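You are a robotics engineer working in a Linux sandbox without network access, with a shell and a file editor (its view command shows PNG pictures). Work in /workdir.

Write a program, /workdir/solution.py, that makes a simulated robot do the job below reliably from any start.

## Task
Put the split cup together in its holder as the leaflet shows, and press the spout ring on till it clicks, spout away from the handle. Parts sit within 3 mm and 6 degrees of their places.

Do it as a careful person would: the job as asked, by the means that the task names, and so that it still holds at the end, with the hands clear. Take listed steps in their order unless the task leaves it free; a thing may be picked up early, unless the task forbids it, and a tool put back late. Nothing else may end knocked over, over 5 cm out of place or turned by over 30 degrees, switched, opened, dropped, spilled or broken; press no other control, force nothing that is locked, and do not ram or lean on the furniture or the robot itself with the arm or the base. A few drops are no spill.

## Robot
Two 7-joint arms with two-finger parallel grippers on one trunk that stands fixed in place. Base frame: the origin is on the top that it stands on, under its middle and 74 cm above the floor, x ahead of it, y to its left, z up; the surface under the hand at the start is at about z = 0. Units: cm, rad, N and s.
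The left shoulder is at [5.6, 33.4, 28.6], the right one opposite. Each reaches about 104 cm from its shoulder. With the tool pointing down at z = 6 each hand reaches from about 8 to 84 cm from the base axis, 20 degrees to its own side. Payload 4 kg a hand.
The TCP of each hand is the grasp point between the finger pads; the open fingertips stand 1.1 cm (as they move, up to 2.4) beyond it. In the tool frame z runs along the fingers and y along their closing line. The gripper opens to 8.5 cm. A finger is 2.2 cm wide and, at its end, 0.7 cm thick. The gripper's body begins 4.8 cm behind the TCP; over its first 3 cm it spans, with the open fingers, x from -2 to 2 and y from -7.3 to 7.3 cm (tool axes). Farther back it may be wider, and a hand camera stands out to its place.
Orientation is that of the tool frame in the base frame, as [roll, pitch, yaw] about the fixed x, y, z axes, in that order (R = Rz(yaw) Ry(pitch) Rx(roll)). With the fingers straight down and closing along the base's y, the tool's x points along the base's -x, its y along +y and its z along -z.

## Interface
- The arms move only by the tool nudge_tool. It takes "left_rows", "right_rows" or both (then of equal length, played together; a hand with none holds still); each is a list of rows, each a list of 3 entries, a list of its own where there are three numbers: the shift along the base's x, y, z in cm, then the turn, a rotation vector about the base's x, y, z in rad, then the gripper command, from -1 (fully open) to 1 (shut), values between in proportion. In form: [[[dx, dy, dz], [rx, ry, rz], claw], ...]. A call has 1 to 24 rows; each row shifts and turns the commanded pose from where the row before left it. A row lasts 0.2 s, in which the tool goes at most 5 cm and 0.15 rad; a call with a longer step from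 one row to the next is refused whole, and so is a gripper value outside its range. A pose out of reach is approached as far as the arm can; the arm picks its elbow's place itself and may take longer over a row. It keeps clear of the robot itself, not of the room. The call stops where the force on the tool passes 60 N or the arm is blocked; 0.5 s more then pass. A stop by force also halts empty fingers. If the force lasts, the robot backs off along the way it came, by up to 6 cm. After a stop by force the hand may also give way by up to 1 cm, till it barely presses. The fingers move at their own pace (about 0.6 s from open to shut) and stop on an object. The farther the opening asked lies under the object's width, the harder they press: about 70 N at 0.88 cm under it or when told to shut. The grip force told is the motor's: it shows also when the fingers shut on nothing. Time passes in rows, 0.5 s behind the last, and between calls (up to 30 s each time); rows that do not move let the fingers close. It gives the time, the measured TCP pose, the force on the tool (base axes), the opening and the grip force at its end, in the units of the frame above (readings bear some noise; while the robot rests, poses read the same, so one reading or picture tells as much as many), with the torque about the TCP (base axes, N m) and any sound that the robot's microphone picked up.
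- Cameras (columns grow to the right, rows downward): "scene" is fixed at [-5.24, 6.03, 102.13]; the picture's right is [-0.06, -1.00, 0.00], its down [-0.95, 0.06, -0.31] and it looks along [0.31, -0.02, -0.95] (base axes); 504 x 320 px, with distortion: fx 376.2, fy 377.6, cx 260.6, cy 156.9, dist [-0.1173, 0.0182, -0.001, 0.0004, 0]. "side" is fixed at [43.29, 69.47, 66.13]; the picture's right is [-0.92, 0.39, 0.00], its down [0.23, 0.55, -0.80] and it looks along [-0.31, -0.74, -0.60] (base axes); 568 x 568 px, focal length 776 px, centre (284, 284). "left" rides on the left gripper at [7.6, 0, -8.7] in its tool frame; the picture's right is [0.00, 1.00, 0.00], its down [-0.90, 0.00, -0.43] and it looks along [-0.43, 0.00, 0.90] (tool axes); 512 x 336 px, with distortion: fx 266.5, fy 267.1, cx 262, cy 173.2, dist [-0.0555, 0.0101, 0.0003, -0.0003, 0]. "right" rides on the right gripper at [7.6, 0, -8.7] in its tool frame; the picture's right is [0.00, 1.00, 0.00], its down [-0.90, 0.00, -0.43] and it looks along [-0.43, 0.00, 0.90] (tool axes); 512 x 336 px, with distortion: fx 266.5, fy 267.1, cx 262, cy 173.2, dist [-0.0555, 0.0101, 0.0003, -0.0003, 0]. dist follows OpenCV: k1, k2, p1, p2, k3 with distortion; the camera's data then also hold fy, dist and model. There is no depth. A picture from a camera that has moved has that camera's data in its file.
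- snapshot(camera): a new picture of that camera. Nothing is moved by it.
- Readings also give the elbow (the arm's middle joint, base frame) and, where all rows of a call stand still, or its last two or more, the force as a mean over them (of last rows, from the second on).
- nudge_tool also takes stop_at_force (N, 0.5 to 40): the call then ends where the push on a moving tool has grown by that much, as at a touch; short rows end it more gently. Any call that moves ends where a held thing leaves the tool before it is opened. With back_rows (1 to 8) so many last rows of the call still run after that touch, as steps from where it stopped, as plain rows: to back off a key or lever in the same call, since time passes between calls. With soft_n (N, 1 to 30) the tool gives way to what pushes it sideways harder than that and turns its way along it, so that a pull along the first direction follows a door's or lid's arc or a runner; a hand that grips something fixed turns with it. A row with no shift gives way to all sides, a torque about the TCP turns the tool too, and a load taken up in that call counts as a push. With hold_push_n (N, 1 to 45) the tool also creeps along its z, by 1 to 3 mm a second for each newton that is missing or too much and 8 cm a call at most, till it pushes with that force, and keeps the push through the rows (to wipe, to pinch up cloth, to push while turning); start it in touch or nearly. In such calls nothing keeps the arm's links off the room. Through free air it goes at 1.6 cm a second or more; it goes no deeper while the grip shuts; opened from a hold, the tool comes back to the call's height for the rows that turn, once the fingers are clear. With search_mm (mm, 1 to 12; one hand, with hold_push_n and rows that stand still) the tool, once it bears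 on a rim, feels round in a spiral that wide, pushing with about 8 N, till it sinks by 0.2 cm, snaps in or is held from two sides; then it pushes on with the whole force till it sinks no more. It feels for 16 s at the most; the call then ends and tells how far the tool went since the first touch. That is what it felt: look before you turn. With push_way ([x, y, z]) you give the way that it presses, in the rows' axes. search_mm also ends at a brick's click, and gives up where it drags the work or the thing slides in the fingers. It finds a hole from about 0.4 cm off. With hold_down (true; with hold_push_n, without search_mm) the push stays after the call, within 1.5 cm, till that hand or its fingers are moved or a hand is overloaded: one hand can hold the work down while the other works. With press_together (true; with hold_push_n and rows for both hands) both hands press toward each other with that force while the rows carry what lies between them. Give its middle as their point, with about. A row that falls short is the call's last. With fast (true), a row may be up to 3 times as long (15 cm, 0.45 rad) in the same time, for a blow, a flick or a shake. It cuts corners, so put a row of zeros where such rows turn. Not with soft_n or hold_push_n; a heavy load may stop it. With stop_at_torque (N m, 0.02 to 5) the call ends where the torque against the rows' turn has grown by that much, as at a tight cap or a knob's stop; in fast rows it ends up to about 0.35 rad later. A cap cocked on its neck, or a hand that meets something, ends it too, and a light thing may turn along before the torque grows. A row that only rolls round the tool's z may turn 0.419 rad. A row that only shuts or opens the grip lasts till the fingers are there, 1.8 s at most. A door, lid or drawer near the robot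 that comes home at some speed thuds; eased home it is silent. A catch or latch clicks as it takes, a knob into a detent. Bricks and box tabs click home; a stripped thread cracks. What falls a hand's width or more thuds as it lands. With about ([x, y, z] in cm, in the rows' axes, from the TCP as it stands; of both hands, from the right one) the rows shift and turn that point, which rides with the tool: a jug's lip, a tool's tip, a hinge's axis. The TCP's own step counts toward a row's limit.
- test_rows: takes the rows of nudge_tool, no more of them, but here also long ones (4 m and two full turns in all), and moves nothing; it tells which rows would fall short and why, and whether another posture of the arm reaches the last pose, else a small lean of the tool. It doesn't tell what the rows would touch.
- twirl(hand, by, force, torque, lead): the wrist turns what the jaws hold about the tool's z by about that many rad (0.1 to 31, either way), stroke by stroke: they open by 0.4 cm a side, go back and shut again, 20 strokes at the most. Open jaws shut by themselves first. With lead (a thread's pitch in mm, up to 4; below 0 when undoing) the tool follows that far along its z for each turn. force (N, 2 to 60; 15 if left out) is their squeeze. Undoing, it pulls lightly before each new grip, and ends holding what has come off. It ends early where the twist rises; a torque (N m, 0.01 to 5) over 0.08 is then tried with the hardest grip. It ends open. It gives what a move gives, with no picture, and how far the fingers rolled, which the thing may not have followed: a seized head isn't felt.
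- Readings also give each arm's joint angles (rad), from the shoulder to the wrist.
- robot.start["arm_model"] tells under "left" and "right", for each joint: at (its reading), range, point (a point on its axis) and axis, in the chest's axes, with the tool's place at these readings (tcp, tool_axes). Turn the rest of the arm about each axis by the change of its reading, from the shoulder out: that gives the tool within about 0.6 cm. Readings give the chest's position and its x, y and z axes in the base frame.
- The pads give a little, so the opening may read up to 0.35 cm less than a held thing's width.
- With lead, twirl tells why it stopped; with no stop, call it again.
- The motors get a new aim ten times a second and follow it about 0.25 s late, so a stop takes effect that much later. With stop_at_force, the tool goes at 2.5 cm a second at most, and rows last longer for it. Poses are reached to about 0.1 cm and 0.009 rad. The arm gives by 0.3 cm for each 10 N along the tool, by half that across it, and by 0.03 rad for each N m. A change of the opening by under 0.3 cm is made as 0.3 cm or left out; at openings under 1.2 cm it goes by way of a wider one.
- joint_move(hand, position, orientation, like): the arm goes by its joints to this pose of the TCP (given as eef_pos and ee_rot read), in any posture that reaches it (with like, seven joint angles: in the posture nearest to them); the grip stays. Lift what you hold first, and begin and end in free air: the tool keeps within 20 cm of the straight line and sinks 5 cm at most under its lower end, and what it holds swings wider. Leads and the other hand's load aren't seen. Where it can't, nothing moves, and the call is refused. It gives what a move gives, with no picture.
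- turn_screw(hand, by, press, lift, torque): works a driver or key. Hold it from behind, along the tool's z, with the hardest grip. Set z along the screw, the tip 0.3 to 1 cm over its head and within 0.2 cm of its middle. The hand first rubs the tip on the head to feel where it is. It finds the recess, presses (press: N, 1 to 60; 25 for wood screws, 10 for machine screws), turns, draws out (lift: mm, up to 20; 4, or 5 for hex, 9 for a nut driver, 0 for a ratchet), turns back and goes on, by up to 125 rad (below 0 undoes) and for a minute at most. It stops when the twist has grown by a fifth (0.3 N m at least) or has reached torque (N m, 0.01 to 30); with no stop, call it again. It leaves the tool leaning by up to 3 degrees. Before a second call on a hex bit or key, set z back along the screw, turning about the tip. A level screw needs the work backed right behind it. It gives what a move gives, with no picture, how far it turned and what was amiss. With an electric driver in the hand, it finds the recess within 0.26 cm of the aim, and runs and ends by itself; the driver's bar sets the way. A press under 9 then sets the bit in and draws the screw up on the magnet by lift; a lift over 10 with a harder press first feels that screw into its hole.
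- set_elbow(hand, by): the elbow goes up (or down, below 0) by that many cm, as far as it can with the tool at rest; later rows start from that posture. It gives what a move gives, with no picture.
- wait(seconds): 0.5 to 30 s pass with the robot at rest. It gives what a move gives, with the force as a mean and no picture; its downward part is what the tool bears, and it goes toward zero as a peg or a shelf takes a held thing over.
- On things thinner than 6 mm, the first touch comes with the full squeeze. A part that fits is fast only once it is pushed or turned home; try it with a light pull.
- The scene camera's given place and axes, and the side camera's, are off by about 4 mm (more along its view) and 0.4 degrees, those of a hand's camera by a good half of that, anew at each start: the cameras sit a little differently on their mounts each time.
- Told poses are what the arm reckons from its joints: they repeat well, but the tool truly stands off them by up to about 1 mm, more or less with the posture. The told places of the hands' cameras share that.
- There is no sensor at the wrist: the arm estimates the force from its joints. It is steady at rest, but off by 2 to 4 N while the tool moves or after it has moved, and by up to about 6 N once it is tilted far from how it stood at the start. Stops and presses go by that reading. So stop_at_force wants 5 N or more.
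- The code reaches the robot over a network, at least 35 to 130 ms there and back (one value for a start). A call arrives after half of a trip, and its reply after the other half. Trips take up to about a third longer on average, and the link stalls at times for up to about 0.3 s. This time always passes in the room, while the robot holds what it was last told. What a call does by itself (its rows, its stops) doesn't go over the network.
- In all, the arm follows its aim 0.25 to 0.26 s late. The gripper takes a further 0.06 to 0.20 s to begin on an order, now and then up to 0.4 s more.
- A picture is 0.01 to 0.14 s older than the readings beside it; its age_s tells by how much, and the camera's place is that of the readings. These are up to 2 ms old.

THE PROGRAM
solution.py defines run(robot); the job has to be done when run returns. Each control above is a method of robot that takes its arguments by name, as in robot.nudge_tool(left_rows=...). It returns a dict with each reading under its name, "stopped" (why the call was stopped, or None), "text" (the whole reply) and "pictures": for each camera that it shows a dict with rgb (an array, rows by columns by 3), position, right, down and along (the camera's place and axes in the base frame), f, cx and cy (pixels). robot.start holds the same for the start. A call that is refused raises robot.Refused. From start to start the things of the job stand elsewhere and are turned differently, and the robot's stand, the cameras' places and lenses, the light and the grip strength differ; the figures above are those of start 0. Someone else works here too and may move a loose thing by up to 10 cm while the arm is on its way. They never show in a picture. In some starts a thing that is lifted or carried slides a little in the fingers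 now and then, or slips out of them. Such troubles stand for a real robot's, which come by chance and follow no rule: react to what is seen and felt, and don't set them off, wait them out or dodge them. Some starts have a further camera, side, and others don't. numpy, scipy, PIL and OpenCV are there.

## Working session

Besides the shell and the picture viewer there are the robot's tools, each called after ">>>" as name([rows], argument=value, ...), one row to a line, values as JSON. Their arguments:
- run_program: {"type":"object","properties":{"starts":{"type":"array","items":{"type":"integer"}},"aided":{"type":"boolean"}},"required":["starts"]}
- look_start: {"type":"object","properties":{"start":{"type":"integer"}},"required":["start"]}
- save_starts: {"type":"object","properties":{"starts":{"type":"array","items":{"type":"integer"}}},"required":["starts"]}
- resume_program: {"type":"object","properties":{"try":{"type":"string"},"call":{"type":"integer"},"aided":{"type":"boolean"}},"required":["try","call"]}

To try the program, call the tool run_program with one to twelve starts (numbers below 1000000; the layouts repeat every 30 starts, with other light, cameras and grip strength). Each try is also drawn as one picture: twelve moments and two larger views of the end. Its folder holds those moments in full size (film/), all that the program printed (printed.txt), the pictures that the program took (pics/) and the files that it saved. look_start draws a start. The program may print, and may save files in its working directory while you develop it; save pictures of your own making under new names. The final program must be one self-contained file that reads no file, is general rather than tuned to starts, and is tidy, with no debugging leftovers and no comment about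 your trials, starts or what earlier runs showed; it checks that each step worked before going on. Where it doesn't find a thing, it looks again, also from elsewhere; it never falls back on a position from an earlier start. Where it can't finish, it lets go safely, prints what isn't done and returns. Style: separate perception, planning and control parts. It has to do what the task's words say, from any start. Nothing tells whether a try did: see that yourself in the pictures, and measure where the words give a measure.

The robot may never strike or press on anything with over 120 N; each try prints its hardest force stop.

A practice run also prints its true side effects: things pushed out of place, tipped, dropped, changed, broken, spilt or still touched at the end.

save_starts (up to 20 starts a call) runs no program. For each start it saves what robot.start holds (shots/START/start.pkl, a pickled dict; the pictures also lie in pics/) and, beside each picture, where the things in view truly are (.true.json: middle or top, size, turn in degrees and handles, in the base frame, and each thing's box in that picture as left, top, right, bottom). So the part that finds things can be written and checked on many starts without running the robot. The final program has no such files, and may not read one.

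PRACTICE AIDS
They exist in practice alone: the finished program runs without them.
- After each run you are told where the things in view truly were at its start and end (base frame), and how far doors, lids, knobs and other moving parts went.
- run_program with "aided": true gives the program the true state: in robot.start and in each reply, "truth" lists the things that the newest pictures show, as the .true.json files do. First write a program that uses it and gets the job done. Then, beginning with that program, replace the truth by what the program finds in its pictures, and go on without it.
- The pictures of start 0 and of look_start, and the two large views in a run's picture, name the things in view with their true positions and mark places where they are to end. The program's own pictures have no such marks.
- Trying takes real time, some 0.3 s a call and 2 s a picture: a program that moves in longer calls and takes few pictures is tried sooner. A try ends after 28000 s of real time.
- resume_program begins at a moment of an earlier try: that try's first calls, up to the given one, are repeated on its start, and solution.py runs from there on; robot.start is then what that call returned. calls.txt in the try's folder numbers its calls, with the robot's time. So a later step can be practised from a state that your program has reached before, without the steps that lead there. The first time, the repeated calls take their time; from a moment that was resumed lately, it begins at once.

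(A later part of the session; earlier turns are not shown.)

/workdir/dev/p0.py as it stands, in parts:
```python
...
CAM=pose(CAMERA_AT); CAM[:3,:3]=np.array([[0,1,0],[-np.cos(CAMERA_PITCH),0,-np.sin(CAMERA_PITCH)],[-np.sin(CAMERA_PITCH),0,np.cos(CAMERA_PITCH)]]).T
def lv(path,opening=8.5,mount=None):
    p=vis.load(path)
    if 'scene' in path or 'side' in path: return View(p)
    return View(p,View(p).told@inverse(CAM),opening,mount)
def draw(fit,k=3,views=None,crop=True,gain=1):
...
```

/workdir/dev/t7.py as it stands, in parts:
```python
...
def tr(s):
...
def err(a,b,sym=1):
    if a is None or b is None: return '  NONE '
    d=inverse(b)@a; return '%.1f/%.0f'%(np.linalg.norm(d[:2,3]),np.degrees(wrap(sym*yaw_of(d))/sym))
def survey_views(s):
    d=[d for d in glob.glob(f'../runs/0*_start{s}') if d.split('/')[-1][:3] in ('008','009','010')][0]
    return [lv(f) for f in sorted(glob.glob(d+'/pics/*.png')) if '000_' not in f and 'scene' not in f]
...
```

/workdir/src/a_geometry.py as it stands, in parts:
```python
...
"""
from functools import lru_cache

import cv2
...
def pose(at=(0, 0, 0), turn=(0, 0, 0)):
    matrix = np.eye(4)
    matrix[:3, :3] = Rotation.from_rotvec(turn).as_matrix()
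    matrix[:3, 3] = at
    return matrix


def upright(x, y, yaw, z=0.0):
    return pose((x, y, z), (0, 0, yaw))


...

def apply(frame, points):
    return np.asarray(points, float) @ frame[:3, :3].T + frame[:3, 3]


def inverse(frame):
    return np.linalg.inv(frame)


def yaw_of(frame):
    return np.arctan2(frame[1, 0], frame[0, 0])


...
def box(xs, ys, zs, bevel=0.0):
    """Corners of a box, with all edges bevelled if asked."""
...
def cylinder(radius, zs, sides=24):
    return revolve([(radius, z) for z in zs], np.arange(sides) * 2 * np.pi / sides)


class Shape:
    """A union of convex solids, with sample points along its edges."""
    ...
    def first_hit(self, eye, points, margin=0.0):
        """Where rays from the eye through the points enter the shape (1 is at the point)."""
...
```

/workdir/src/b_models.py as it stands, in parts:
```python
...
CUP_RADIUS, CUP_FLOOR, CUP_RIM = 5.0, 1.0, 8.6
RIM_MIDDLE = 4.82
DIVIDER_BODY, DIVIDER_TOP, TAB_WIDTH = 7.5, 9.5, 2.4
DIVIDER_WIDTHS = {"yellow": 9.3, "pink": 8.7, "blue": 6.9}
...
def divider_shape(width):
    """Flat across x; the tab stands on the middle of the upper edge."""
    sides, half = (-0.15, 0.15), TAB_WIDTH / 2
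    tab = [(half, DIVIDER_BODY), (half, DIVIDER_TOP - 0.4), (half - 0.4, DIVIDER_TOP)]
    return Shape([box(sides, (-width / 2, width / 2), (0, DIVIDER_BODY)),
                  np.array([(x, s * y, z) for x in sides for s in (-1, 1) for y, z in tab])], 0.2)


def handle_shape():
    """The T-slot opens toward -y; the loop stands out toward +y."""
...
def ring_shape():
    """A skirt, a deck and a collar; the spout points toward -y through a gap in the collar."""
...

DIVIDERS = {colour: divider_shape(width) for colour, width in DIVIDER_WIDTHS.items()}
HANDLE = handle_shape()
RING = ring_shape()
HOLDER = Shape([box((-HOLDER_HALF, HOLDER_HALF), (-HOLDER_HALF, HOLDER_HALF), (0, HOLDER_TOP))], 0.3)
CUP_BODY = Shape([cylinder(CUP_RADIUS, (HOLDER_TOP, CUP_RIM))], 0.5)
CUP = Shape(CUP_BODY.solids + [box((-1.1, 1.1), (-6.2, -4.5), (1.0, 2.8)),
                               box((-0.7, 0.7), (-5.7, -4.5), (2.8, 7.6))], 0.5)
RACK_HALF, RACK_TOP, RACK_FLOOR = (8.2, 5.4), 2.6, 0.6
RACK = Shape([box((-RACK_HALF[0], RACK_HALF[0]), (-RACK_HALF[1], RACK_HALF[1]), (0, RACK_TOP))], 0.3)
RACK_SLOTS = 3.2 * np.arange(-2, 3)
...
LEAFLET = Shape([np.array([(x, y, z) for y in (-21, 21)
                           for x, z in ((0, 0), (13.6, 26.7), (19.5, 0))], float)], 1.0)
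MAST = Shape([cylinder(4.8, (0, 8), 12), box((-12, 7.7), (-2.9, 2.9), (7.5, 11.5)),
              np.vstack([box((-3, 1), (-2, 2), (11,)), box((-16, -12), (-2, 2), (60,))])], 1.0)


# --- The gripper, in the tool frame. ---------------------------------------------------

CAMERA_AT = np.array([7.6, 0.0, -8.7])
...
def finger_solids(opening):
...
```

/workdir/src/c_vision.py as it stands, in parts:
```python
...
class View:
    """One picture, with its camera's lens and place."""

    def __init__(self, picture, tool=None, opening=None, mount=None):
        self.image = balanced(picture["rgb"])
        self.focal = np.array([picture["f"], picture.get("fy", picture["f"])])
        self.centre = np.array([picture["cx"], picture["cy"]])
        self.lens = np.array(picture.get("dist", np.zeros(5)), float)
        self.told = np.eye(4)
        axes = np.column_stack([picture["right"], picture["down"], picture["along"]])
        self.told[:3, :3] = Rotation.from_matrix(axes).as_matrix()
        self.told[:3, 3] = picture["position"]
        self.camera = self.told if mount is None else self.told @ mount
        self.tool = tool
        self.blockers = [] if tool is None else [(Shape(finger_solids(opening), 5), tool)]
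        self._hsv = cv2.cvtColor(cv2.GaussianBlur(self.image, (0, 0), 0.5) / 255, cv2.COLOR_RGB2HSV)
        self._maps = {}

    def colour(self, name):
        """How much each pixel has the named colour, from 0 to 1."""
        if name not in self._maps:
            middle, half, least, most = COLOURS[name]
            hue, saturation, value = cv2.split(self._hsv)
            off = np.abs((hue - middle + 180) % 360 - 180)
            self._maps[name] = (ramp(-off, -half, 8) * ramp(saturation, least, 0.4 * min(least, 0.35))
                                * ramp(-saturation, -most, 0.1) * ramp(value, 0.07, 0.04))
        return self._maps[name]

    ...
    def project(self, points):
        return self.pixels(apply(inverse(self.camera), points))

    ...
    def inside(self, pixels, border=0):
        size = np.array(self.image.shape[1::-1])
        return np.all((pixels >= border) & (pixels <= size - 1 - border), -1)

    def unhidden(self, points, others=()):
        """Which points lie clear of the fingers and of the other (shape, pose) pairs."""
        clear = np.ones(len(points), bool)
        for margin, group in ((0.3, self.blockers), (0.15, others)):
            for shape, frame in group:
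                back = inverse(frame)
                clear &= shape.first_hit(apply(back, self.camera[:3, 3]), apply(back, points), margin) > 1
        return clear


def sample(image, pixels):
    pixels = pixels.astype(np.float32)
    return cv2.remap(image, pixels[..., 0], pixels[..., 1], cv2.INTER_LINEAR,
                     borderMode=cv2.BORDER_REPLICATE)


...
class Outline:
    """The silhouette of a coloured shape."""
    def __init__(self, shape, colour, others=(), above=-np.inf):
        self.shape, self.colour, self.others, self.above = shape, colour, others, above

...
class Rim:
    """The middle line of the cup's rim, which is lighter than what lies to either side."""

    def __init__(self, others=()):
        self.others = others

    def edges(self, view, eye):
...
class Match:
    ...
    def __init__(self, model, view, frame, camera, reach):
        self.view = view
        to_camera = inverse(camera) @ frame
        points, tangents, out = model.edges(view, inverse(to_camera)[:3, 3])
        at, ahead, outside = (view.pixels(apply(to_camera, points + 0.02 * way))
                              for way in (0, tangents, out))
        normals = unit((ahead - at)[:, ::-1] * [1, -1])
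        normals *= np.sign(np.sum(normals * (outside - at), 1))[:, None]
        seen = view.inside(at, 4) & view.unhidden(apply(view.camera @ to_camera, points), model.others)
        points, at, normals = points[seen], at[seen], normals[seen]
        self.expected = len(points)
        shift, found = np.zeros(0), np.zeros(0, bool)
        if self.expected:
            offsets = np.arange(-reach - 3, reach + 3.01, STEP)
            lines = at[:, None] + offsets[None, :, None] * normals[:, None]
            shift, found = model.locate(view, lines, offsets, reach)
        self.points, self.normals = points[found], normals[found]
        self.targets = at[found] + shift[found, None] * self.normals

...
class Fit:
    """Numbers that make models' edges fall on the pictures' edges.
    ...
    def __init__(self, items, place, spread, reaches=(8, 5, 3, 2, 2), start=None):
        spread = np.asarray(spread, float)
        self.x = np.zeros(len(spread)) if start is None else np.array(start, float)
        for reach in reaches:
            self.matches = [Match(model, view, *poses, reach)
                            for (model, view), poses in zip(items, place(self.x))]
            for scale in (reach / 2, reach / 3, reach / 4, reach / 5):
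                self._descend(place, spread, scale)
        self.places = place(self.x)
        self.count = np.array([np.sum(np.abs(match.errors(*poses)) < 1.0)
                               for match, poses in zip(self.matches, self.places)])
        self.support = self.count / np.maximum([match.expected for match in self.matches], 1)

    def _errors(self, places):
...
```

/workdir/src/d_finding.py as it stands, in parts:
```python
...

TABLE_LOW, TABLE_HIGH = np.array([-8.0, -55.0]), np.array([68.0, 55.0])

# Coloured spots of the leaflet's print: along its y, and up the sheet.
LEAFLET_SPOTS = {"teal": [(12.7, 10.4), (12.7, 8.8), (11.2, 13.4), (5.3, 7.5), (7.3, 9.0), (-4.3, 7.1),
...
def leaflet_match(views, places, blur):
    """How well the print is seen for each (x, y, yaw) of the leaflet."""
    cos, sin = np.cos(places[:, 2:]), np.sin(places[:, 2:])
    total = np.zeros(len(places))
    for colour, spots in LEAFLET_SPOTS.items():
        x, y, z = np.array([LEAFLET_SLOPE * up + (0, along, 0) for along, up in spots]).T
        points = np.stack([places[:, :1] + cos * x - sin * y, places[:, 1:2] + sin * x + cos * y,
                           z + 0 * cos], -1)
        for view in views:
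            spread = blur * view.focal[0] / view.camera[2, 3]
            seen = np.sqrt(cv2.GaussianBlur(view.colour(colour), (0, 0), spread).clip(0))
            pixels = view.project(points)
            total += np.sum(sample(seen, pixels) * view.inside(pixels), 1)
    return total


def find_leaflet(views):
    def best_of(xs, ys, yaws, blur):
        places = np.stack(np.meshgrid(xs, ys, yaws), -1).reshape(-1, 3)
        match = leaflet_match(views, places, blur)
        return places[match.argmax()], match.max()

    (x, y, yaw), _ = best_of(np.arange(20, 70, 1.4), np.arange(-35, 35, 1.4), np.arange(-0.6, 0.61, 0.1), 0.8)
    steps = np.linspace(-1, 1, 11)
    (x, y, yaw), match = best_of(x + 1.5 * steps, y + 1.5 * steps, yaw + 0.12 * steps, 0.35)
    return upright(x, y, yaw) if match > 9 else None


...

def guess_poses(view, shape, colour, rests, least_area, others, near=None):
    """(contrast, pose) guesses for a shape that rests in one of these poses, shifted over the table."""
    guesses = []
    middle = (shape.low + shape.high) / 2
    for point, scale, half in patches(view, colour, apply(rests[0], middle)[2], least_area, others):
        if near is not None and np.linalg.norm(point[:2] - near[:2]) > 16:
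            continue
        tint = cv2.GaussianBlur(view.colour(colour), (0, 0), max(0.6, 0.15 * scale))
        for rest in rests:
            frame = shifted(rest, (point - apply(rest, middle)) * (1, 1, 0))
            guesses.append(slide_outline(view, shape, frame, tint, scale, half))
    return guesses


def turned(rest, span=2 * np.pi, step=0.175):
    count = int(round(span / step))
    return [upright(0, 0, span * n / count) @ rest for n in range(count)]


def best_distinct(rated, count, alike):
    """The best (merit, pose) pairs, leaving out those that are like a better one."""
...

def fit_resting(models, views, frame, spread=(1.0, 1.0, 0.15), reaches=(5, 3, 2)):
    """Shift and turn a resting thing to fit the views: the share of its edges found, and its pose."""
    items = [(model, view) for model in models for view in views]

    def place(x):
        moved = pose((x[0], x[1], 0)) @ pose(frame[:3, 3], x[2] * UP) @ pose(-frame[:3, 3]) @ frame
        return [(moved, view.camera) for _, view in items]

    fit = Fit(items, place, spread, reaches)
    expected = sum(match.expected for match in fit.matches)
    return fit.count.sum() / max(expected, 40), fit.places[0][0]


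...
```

```bash
cd /workdir; cp -r src dev/src_v0
python3 - <<'EOF'
import re
def sub(path, old, new, count=1):
    s=open(path).read(); assert old in s, (path, old); open(path,'w').write(s.replace(old,new,count))
sub('src/a_geometry.py','from functools import lru_cache\n','from collections import namedtuple\nfrom dataclasses import dataclass\nfrom functools import lru_cache\n')
sub('src/a_geometry.py','''def apply(frame, points):''','''def nudged(frame, change):
    """The pose shifted by change[:3] and turned about its own origin by change[3:]."""
    return pose(frame[:3, 3] + change[:3], change[3:]) @ pose(-frame[:3, 3]) @ frame


def apply(frame, points):''')
s=open('src/a_geometry.py').read()
s+='''

# A shape at a place.
Body = namedtuple("Body", "shape frame colour", defaults=(None,))
'''
open('src/a_geometry.py','w').write(s)

sub('src/b_models.py','''DIVIDERS = {colour: divider_shape(width) for colour, width in DIVIDER_WIDTHS.items()}
HANDLE = handle_shape()
RING = ring_shape()
''','''@dataclass(eq=False)
class Kind:
    """A sort of part. entry is the height of its underside where it meets its guide on the cup."""
    name: str
    shape: Shape
    colour: str
    entry: float


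YELLOW, PINK, BLUE = DIVIDERS = [Kind(f"{colour} divider", divider_shape(width), colour, CUP_RIM)
                                 for colour, width in DIVIDER_WIDTHS.items()]
HANDLE = Kind("handle", handle_shape(), "teal", RAIL_TOP)
RING = Kind("spout ring", ring_shape(), "teal", CUP_RIM)

# The leaflet's steps: each part with the poses that it may have in the cup, whose rail faces -y.
STEPS = [(kind, [upright(x, 0, yaw, CUP_FLOOR) for yaw in (0, np.pi)])
         for kind, x in ((YELLOW, 0), (PINK, 1.5), (PINK, -1.5), (BLUE, 3), (BLUE, -3))]
STEPS += [(HANDLE, [upright(0, -7.3, np.pi, RAIL_FOOT)]), (RING, [upright(0, 0, np.pi, RING_RESTS)])]

''')
sub('src/b_models.py','RIM_MIDDLE = 4.82\n','RIM_MIDDLE, RAIL_FOOT, RAIL_TOP = 4.82, 2.8, 7.6\nRING_RESTS, RING_HOME = 8.0, 7.8\n')
sub('src/b_models.py','''[box((-1.1, 1.1), (-6.2, -4.5), (1.0, 2.8)),
                               box((-0.7, 0.7), (-5.7, -4.5), (2.8, 7.6))], 0.5)''','''[box((-1.1, 1.1), (-6.2, -4.5), (1.0, RAIL_FOOT)),
                               box((-0.7, 0.7), (-5.7, -4.5), (RAIL_FOOT, RAIL_TOP))], 0.5)''')
sub('src/b_models.py','''box((-16, -12), (-2, 2), (60,))])], 1.0)
''','''box((-16, -12), (-2, 2), (60,))])], 1.0)
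SHOULDERS = {"left": np.array([6.0, 33.2, 28.6]), "right": np.array([6.0, -33.2, 28.6])}
ARM_BASE = Shape([cylinder(5.0, (0, 33), 12)], 1.5)
ROBOT = [Body(MAST, np.eye(4))] + [Body(ARM_BASE, pose(at * (1, 1, 0))) for at in SHOULDERS.values()]
''')

sub('src/c_vision.py','''    def __init__(self, picture, tool=None, opening=None, mount=None):''','''    def __init__(self, picture, tool=None, opening=None):''')
sub('src/c_vision.py','''        self.camera = self.told if mount is None else self.told @ mount
        self.tool = tool
        self.blockers = [] if tool is None else [(Shape(finger_solids(opening), 5), tool)]
''','''        self.camera, self.tool = self.told, tool
        self.fingers = [] if tool is None else [Body(Shape(finger_solids(opening), 5), tool)]
''')
sub('src/c_vision.py','''    def colour(self, name):''','''    def correct(self, mount):
        """Allow for how the camera truly sits on its mount."""
        self.camera = self.told @ mount
        return self

    def colour(self, name):''')
sub('src/c_vision.py','''    def unhidden(self, points, others=()):
        """Which points lie clear of the fingers and of the other (shape, pose) pairs."""
        clear = np.ones(len(points), bool)
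        for margin, group in ((0.3, self.blockers), (0.15, others)):
            for shape, frame in group:
                back = inverse(frame)
                clear &= shape.first_hit(apply(back, self.camera[:3, 3]), apply(back, points), margin) > 1
        return clear
''','''    def unhidden(self, points, others=(), colour=None):
        """Which points have no finger or other body before them, and none of that colour behind."""
        clear = np.ones(len(points), bool)
        for margin, group in ((0.3, self.fingers), (0.15, others)):
            for body in group:
                back = inverse(body.frame)
                hit = body.shape.first_hit(apply(back, self.camera[:3, 3]), apply(back, points), margin)
                clear &= np.isinf(hit) if colour and body.colour == colour else hit > 1
        return clear
''')
sub('src/c_vision.py','''    def __init__(self, others=()):
        self.others = others
''','''    def __init__(self, others=()):
        self.others, self.colour = others, None
''')
sub('src/c_vision.py','''        seen = view.inside(at, 4) & view.unhidden(apply(view.camera @ to_camera, points), model.others)
''','''        seen = view.inside(at, 4)
        seen[seen] = view.unhidden(apply(view.camera @ to_camera, points[seen]), model.others, model.colour)
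''')
sub('src/c_vision.py','''        self.support = self.count / np.maximum([match.expected for match in self.matches], 1)
''','''        self.expected = np.array([match.expected for match in self.matches])
        self.support = self.count / np.maximum(self.expected, 1)
''')
EOF
sed -n 1,200p src/d_finding.py > /dev/null
python3 - <<'EOF'
s=open('/workdir/src/d_finding.py').read()
head=s[:s.index('def fit_resting')]
head+='''def fit_pose(models, views, frame, spread=ON_TABLE, reaches=(5, 3, 2)):
    """Shift and turn a thing to fit the views: the share of its edges found, and its pose."""
    items = [(model, view) for model in models for view in views]

    def place(x):
        moved = nudged(frame, x)
        return [(moved, view.camera) for _, view in items]

    fit = Fit(items, place, spread, reaches)
    return fit.count.sum() / max(fit.expected.sum(), 40), fit.places[0][0]


def find_resting(views, shape, colour, rests, others, near=None):
    """(merit, pose) pairs for a shape on the table, the best first."""
    guesses = [guess for view in views for guess in guess_poses(view, shape, colour, rests, others, near)]
    guesses = best_distinct([guess for guess in guesses if guess[0] > 0.2], 8,
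                            lambda distance, angle: distance < 2 and angle < 0.4)
    fits = [fit_pose([Outline(shape, colour, others)], views, frame) for _, frame in guesses]
    return best_distinct(fits, 3, lambda distance, angle: distance < 1.5)


def find_cup(views, others):
    """The cup's pose: its holder gives the place, the block under its rail the direction."""
    found = []
    for _, holder in find_resting(views, HOLDER, "wood", turned(np.eye(4), np.pi / 2), others):
        models = [Outline(HOLDER, "wood", others + [Body(CUP, holder)]), Rim()]
        fits = [fit_pose(models, [view], holder, (1, 1, 0.3, 1e-4, 1e-4, 0.15)) for view in views]
        found.append((np.mean(sorted(merit for merit, _ in fits)[-2:]), holder))
    merit, holder = max(found, key=lambda pair: pair[0], default=(0, None))
    if merit < 0.5:
        return None

    def wood_at_block(cup):
        points = apply(cup, [(x, -5.95, RAIL_FOOT) for x in (-0.7, 0, 0.7)])
        shares = [sample(view.colour("wood"), view.project(points)[None]).mean() for view in views
                  if view.inside(view.project(points)).all()
                  and view.unhidden(points, [Body(CUP_BODY, cup)]).all()]
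        return np.mean(shares) if shares else 0.5

    return min((holder @ quarter for quarter in turned(np.eye(4), step=np.pi / 2)), key=wood_at_block)


def find_rack(views, others, near=None):
    found = find_resting(views, RACK, "wood", turned(np.eye(4), np.pi), others, near)
    return found[0][1] if found and found[0][0] > 0.3 else None


def find_racked(views, rack, kind):
    """(merit, pose) pairs for dividers of this kind in the rack's slots, the best first."""
    model = Outline(kind.shape, kind.colour, above=RACK_TOP)
    spread = (0.2, 0.2, 0.03, 0.01, 0.01, 0.02)
    fits = [fit_pose([model], views, rack @ pose((x, 0, RACK_FLOOR)), spread, (4, 2)) for x in RACK_SLOTS]
    return sorted(fits, key=lambda pair: -pair[0])


def calibrate(views, cup, others):
    """From views round the cup: the cup's pose and the camera's mount, or None if they do not fit."""
    models = [Outline(HOLDER, "wood", others + [Body(CUP, cup)]), Rim(others)]
    items = [(model, view) for view in views for model in models]

    def place(x):
        moved, mount = cup @ upright(*x[:3]), pose(x[3:6], x[6:])
        return [(moved, view.told @ mount) for _, view in items]

    fit = Fit(items, place, (1, 1, 0.1, 0.25, 0.25, 0.35, 0.005, 0.005, 0.005), (12, 8, 5, 3, 2, 2))
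    if np.sum(fit.support[::2] > 0.6) < 2:
        return None
    return fit.places[0][0], pose(fit.x[3:6], fit.x[6:])
'''
head=head.replace('''def guess_poses(view, shape, colour, rests, least_area, others, near=None):
    """(contrast, pose) guesses for a shape that rests in one of these poses, shifted over the table."""
    guesses = []
    middle = (shape.low + shape.high) / 2
''','''def guess_poses(view, shape, colour, rests, others, near=None):
    """(contrast, pose) guesses for a shape that rests in one of these poses, shifted over the table."""
    guesses = []
    middle = (shape.low + shape.high) / 2
    least_area = 0.07 * np.prod(np.sort(shape.high - shape.low)[1:])
''')
head=head.replace('''np.array([68.0, 55.0])
''','''np.array([68.0, 55.0])
ON_TABLE = (1.0, 1.0, 0.05, 1e-3, 1e-3, 0.15)
''')
open('/workdir/src/d_finding.py','w').write(head)
EOF
cd dev; python3 - <<'EOF'
s=open('p0.py').read()
s=s.replace("return View(p,View(p).told@inverse(CAM),opening,mount)","v=View(p,View(p).told@inverse(CAM),opening)\n    return v if mount is None else v.correct(mount)")
open('p0.py','w').write(s)
EOF
cat > t8.py <<'EOF'
from t7 import *
def fixed_views(s):
    d=[d for d in glob.glob(f'../runs/0*_start{s}') if d.split('/')[-1][:3] in ('008','009','010')][0]
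    return [lv(f) for f in sorted(glob.glob(d+'/pics/*scene.png')) if '000_' not in f]
for s in map(int,sys.argv[1:]):
    T=tr(s); views=survey_views(s); fv=fixed_views(s); t=time.time()
    leaf=find_leaflet(views+fv); l2=find_leaflet(fv)
    m=lambda l,v: -1 if l is None else leaflet_match(v,np.array([[l[0,3],l[1,3],yaw_of(l)]]),0.35)[0].round(1)
    cup=find_cup(views,ROBOT+([Body(LEAFLET,leaf)] if leaf is not None else []))
    print(s,err(leaf,T['leaflet']),m(leaf,views+fv),'scene only',err(l2,T['leaflet']),m(l2,fv),'cup',err(cup,T['cup']),round(time.time()-t,1),flush=True)
EOF
(python3 t8.py $(seq 0 14) > /tmp/a.txt 2>&1 &  python3 t8.py $(seq 15 29) > /tmp/b.txt 2>&1; wait); cat /tmp/a.txt /tmp/b.txt
```

```text
0 0.1/1 43.9 scene only 0.4/2 14.5 cup 0.1/0 2.7
1 0.6/1 26.0 scene only 1.0/1 9.7 cup 0.2/0 2.3
2 0.2/0 38.1 scene only 0.5/0 12.0 cup 0.1/-0 2.3
3 0.6/0 37.3 scene only 1.1/2 15.6 cup 0.2/0 2.4
4 0.6/0 39.6 scene only 1.3/0 14.1 cup 0.2/-0 2.4
5 0.3/0 33.6 scene only 0.8/0 15.9 cup 0.2/0 2.7
6 0.4/1 46.2 scene only 0.6/1 14.4 cup 0.0/0 2.4
7 0.1/1 37.2 scene only 0.2/1 11.9 cup 0.1/-0 2.5
8 0.4/1 38.2 scene only 0.9/1 14.4 cup 0.1/-0 2.3
9 0.4/0 40.3 scene only 0.3/1 14.1 cup 0.3/-0 1.9
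10 0.4/1 35.7 scene only 0.7/1 14.0 cup 0.2/0 1.9
11 0.3/1 34.7 scene only 1.1/1 12.6 cup 0.4/0 2.2
12 0.3/1 37.0 scene only 0.7/2 13.3 cup 0.1/-1 2.7
13 0.1/0 41.3 scene only 0.4/0 14.2 cup 0.5/0 2.5
14 0.7/4 20.8 scene only 1.3/1 12.7 cup 0.4/-0 2.3
15 0.2/1 36.4 scene only 0.8/1 14.6 cup 0.2/-0 2.1
16 0.6/1 44.5 scene only 1.1/1 14.2 cup 0.2/0 2.4
17 0.2/1 40.0 scene only 0.5/1 15.8 cup 0.1/-0 2.5
18 0.2/0 39.8 scene only 0.2/2 14.8 cup 0.3/-0 2.3
19 0.3/0 31.4 scene only 1.8/2 13.8 cup 0.1/0 2.4
20 0.5/1 35.7 scene only 1.1/1 13.3 cup 0.4/-0 2.0
21 0.4/1 36.5 scene only 0.3/1 12.4 cup 0.0/0 2.0
22 0.3/1 38.0 scene only 0.3/2 13.7 cup 0.1/0 1.8
23 0.4/1 38.0 scene only 0.7/1 14.2 cup 0.4/-0 2.4
24 0.3/2 35.1 scene only 0.9/0 13.8 cup 0.3/0 2.4
25 0.3/1 35.3 scene only 0.1/1 14.2 cup 0.2/0 2.5
26 0.3/0 39.0 scene only 1.0/2 12.4 cup 0.2/-0 2.3
27 0.2/1 35.9 scene only 0.8/1 13.8 cup 0.3/0 2.7
28 0.2/-1 44.3 scene only 0.5/1 15.9 cup 0.1/-0 2.8
29 0.3/2 24.7 scene only 0.4/1 13.9 cup 0.2/2 2.2
```

```bash
cd /workdir; python3 - <<'EOF'
def sub(path, old, new, count=1):
    s=open(path).read(); assert old in s, (path, old); open(path,'w').write(s.replace(old,new,count))
sub('src/d_finding.py','total += np.sum(sample(seen, pixels) * view.inside(pixels), 1)','total += np.sum((sample(seen, pixels) - 0.2) * view.inside(pixels), 1)')
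sub('src/d_finding.py','if match > 9 else None','if match > 5 else None')
EOF
cd dev; cat > t8.py <<'EOF'
from t7 import *
def fixed_views(s):
    d=[d for d in glob.glob(f'../runs/0*_start{s}') if d.split('/')[-1][:3] in ('008','009','010')][0]
    return [lv(f) for f in sorted(glob.glob(d+'/pics/*scene.png')) if '000_' not in f]
for s in map(int,sys.argv[1:]):
    T=tr(s); views=survey_views(s); fv=fixed_views(s); t=time.time()
    leaf=find_leaflet(views+fv); l2=find_leaflet(views)
    m=lambda l,v: -1 if l is None else leaflet_match(v,np.array([[l[0,3],l[1,3],yaw_of(l)]]),0.35)[0].round(1)
    P=np.stack(np.meshgrid(np.arange(20, 70, 1.), np.arange(-35, 35, 1.), np.arange(-0.6, 0.61, 0.1)), -1).reshape(-1, 3)
    P=P[np.linalg.norm(P[:,:2]-T['leaflet'][:2,3],axis=1)>8]
    print(s,err(leaf,T['leaflet']),m(leaf,views+fv),'false',leaflet_match(views+fv,P,0.35).max().round(1),'hands only',err(l2,T['leaflet']),m(l2,views),flush=True)
EOF
(python3 t8.py $(seq 0 14) > /tmp/a.txt 2>&1 &  python3 t8.py $(seq 15 29) > /tmp/b.txt 2>&1; wait); cat /tmp/a.txt /tmp/b.txt
```

```text
Traceback (most recent call last):
  File "/workdir/dev/t8.py", line 11, in <module>
    print(s,err(leaf,T['leaflet']),m(leaf,views+fv),'false',leaflet_match(views+fv,P,0.35).max().round(1),'hands only',err(l2,T['leaflet']),m(l2,views),flush=True)
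                                                            ~~~~~~~~~~~~~^^^^^^^^^^^^^^^^^
  File "/workdir/src/d_finding.py", line 28, in leaflet_match
    total += np.sum((sample(seen, pixels) - 0.2) * view.inside(pixels), 1)
                     ~~~~~~^^^^^^^^^^^^^^
  File "/workdir/src/c_vision.py", line 102, in sample
    return cv2.remap(image, pixels[..., 0], pixels[..., 1], cv2.INTER_LINEAR,
           ~~~~~~~~~^^^^^^^^^^^^^^^^^^^^^^^^^^^^^^^^^^^^^^^^^^^^^^^^^^^^^^^^^
cv2.error: OpenCV(4.12.0) /io/opencv/modules/imgproc/src/imgwarp.cpp:1713: error: (-215:Assertion failed) dst.cols < SHRT_MAX && dst.rows < SHRT_MAX && src.cols < SHRT_MAX && src.rows < SHRT_MAX in function 'remap'

Traceback (most recent call last):
  File "/workdir/dev/t8.py", line 11, in <module>
    print(s,err(leaf,T['leaflet']),m(leaf,views+fv),'false',leaflet_match(views+fv,P,0.35).max().round(1),'hands only',err(l2,T['leaflet']),m(l2,views),flush=True)
                                                            ~~~~~~~~~~~~~^^^^^^^^^^^^^^^^^
  File "/workdir/src/d_finding.py", line 28, in leaflet_match
    total += np.sum((sample(seen, pixels) - 0.2) * view.inside(pixels), 1)
                     ~~~~~~^^^^^^^^^^^^^^
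  File "/workdir/src/c_vision.py", line 102, in sample
    return cv2.remap(image, pixels[..., 0], pixels[..., 1], cv2.INTER_LINEAR,
           ~~~~~~~~~^^^^^^^^^^^^^^^^^^^^^^^^^^^^^^^^^^^^^^^^^^^^^^^^^^^^^^^^^
cv2.error: OpenCV(4.12.0) /io/opencv/modules/imgproc/src/imgwarp.cpp:1713: error: (-215:Assertion failed) dst.cols < SHRT_MAX && dst.rows < SHRT_MAX && src.cols < SHRT_MAX && src.rows < SHRT_MAX in function 'remap'
```

```bash
cd /workdir/dev; sed -i 's/np.arange(20, 70, 1.), np.arange(-35, 35, 1.)/np.arange(20, 70, 1.25), np.arange(-35, 35, 1.25)/' t8.py
(python3 t8.py $(seq 0 14) > /tmp/a.txt 2>&1 &  python3 t8.py $(seq 15 29) > /tmp/b.txt 2>&1; wait); cat /tmp/a.txt /tmp/b.txt
```

```text
0 0.1/1 29.7 false -1.0 hands only 0.2/1 20.3
1 0.6/1 13.4 false 1.8 hands only 0.4/1 10.7
2 0.2/0 23.9 false -3.0 hands only 0.2/0 17.8
3 0.6/0 25.7 false 2.3 hands only 0.2/0 15.1
4 0.6/0 25.8 false 1.7 hands only 0.4/0 19.8
5 0.5/0 20.3 false -0.2 hands only 0.1/0 9.8
6 0.4/1 31.8 false 5.2 hands only 0.4/-1 21.5
7 0.1/1 24.0 false 3.0 hands only 0.1/1 16.1
8 0.4/1 24.8 false -3.4 hands only 0.2/1 15.5
9 0.4/0 26.5 false 2.4 hands only 0.4/0 17.2
10 0.4/1 22.5 false 0.3 hands only 0.4/1 13.7
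11 0.3/1 20.6 false -1.3 hands only 0.3/-0 14.8
12 0.4/1 22.7 false 0.0 hands only 0.2/1 15.9
13 0.1/0 28.1 false 2.4 hands only 0.6/0 18.4
14 0.7/4 10.4 false 0.6 hands only 0.1/-0 5.2
15 0.2/1 23.2 false 2.3 hands only 0.1/1 14.7
16 0.6/1 30.1 false 0.3 hands only 0.5/-0 20.0
17 0.1/0 26.6 false 2.0 hands only 0.1/0 15.5
18 0.2/0 26.4 false 0.6 hands only 0.1/0 15.6
19 0.3/0 18.2 false 1.1 hands only 0.1/1 13.4
20 0.5/1 23.3 false 0.4 hands only 0.2/1 17.1
21 0.4/1 23.5 false 1.9 hands only 0.2/1 16.2
22 0.3/1 24.6 false 2.4 hands only 0.3/1 14.8
23 0.4/1 23.6 false -1.7 hands only 0.1/1 14.1
24 0.3/2 21.9 false 1.5 hands only 0.3/2 13.3
25 0.3/1 22.3 false -1.6 hands only 0.3/1 12.1
26 0.3/0 22.4 false 3.6 hands only 0.3/0 18.2
27 0.2/1 22.7 false -1.6 hands only 0.2/0 13.6
28 0.2/-1 29.9 false 1.7 hands only 0.1/-1 18.9
29 0.3/2 14.5 false -0.5 hands only 0.5/2 5.6
```

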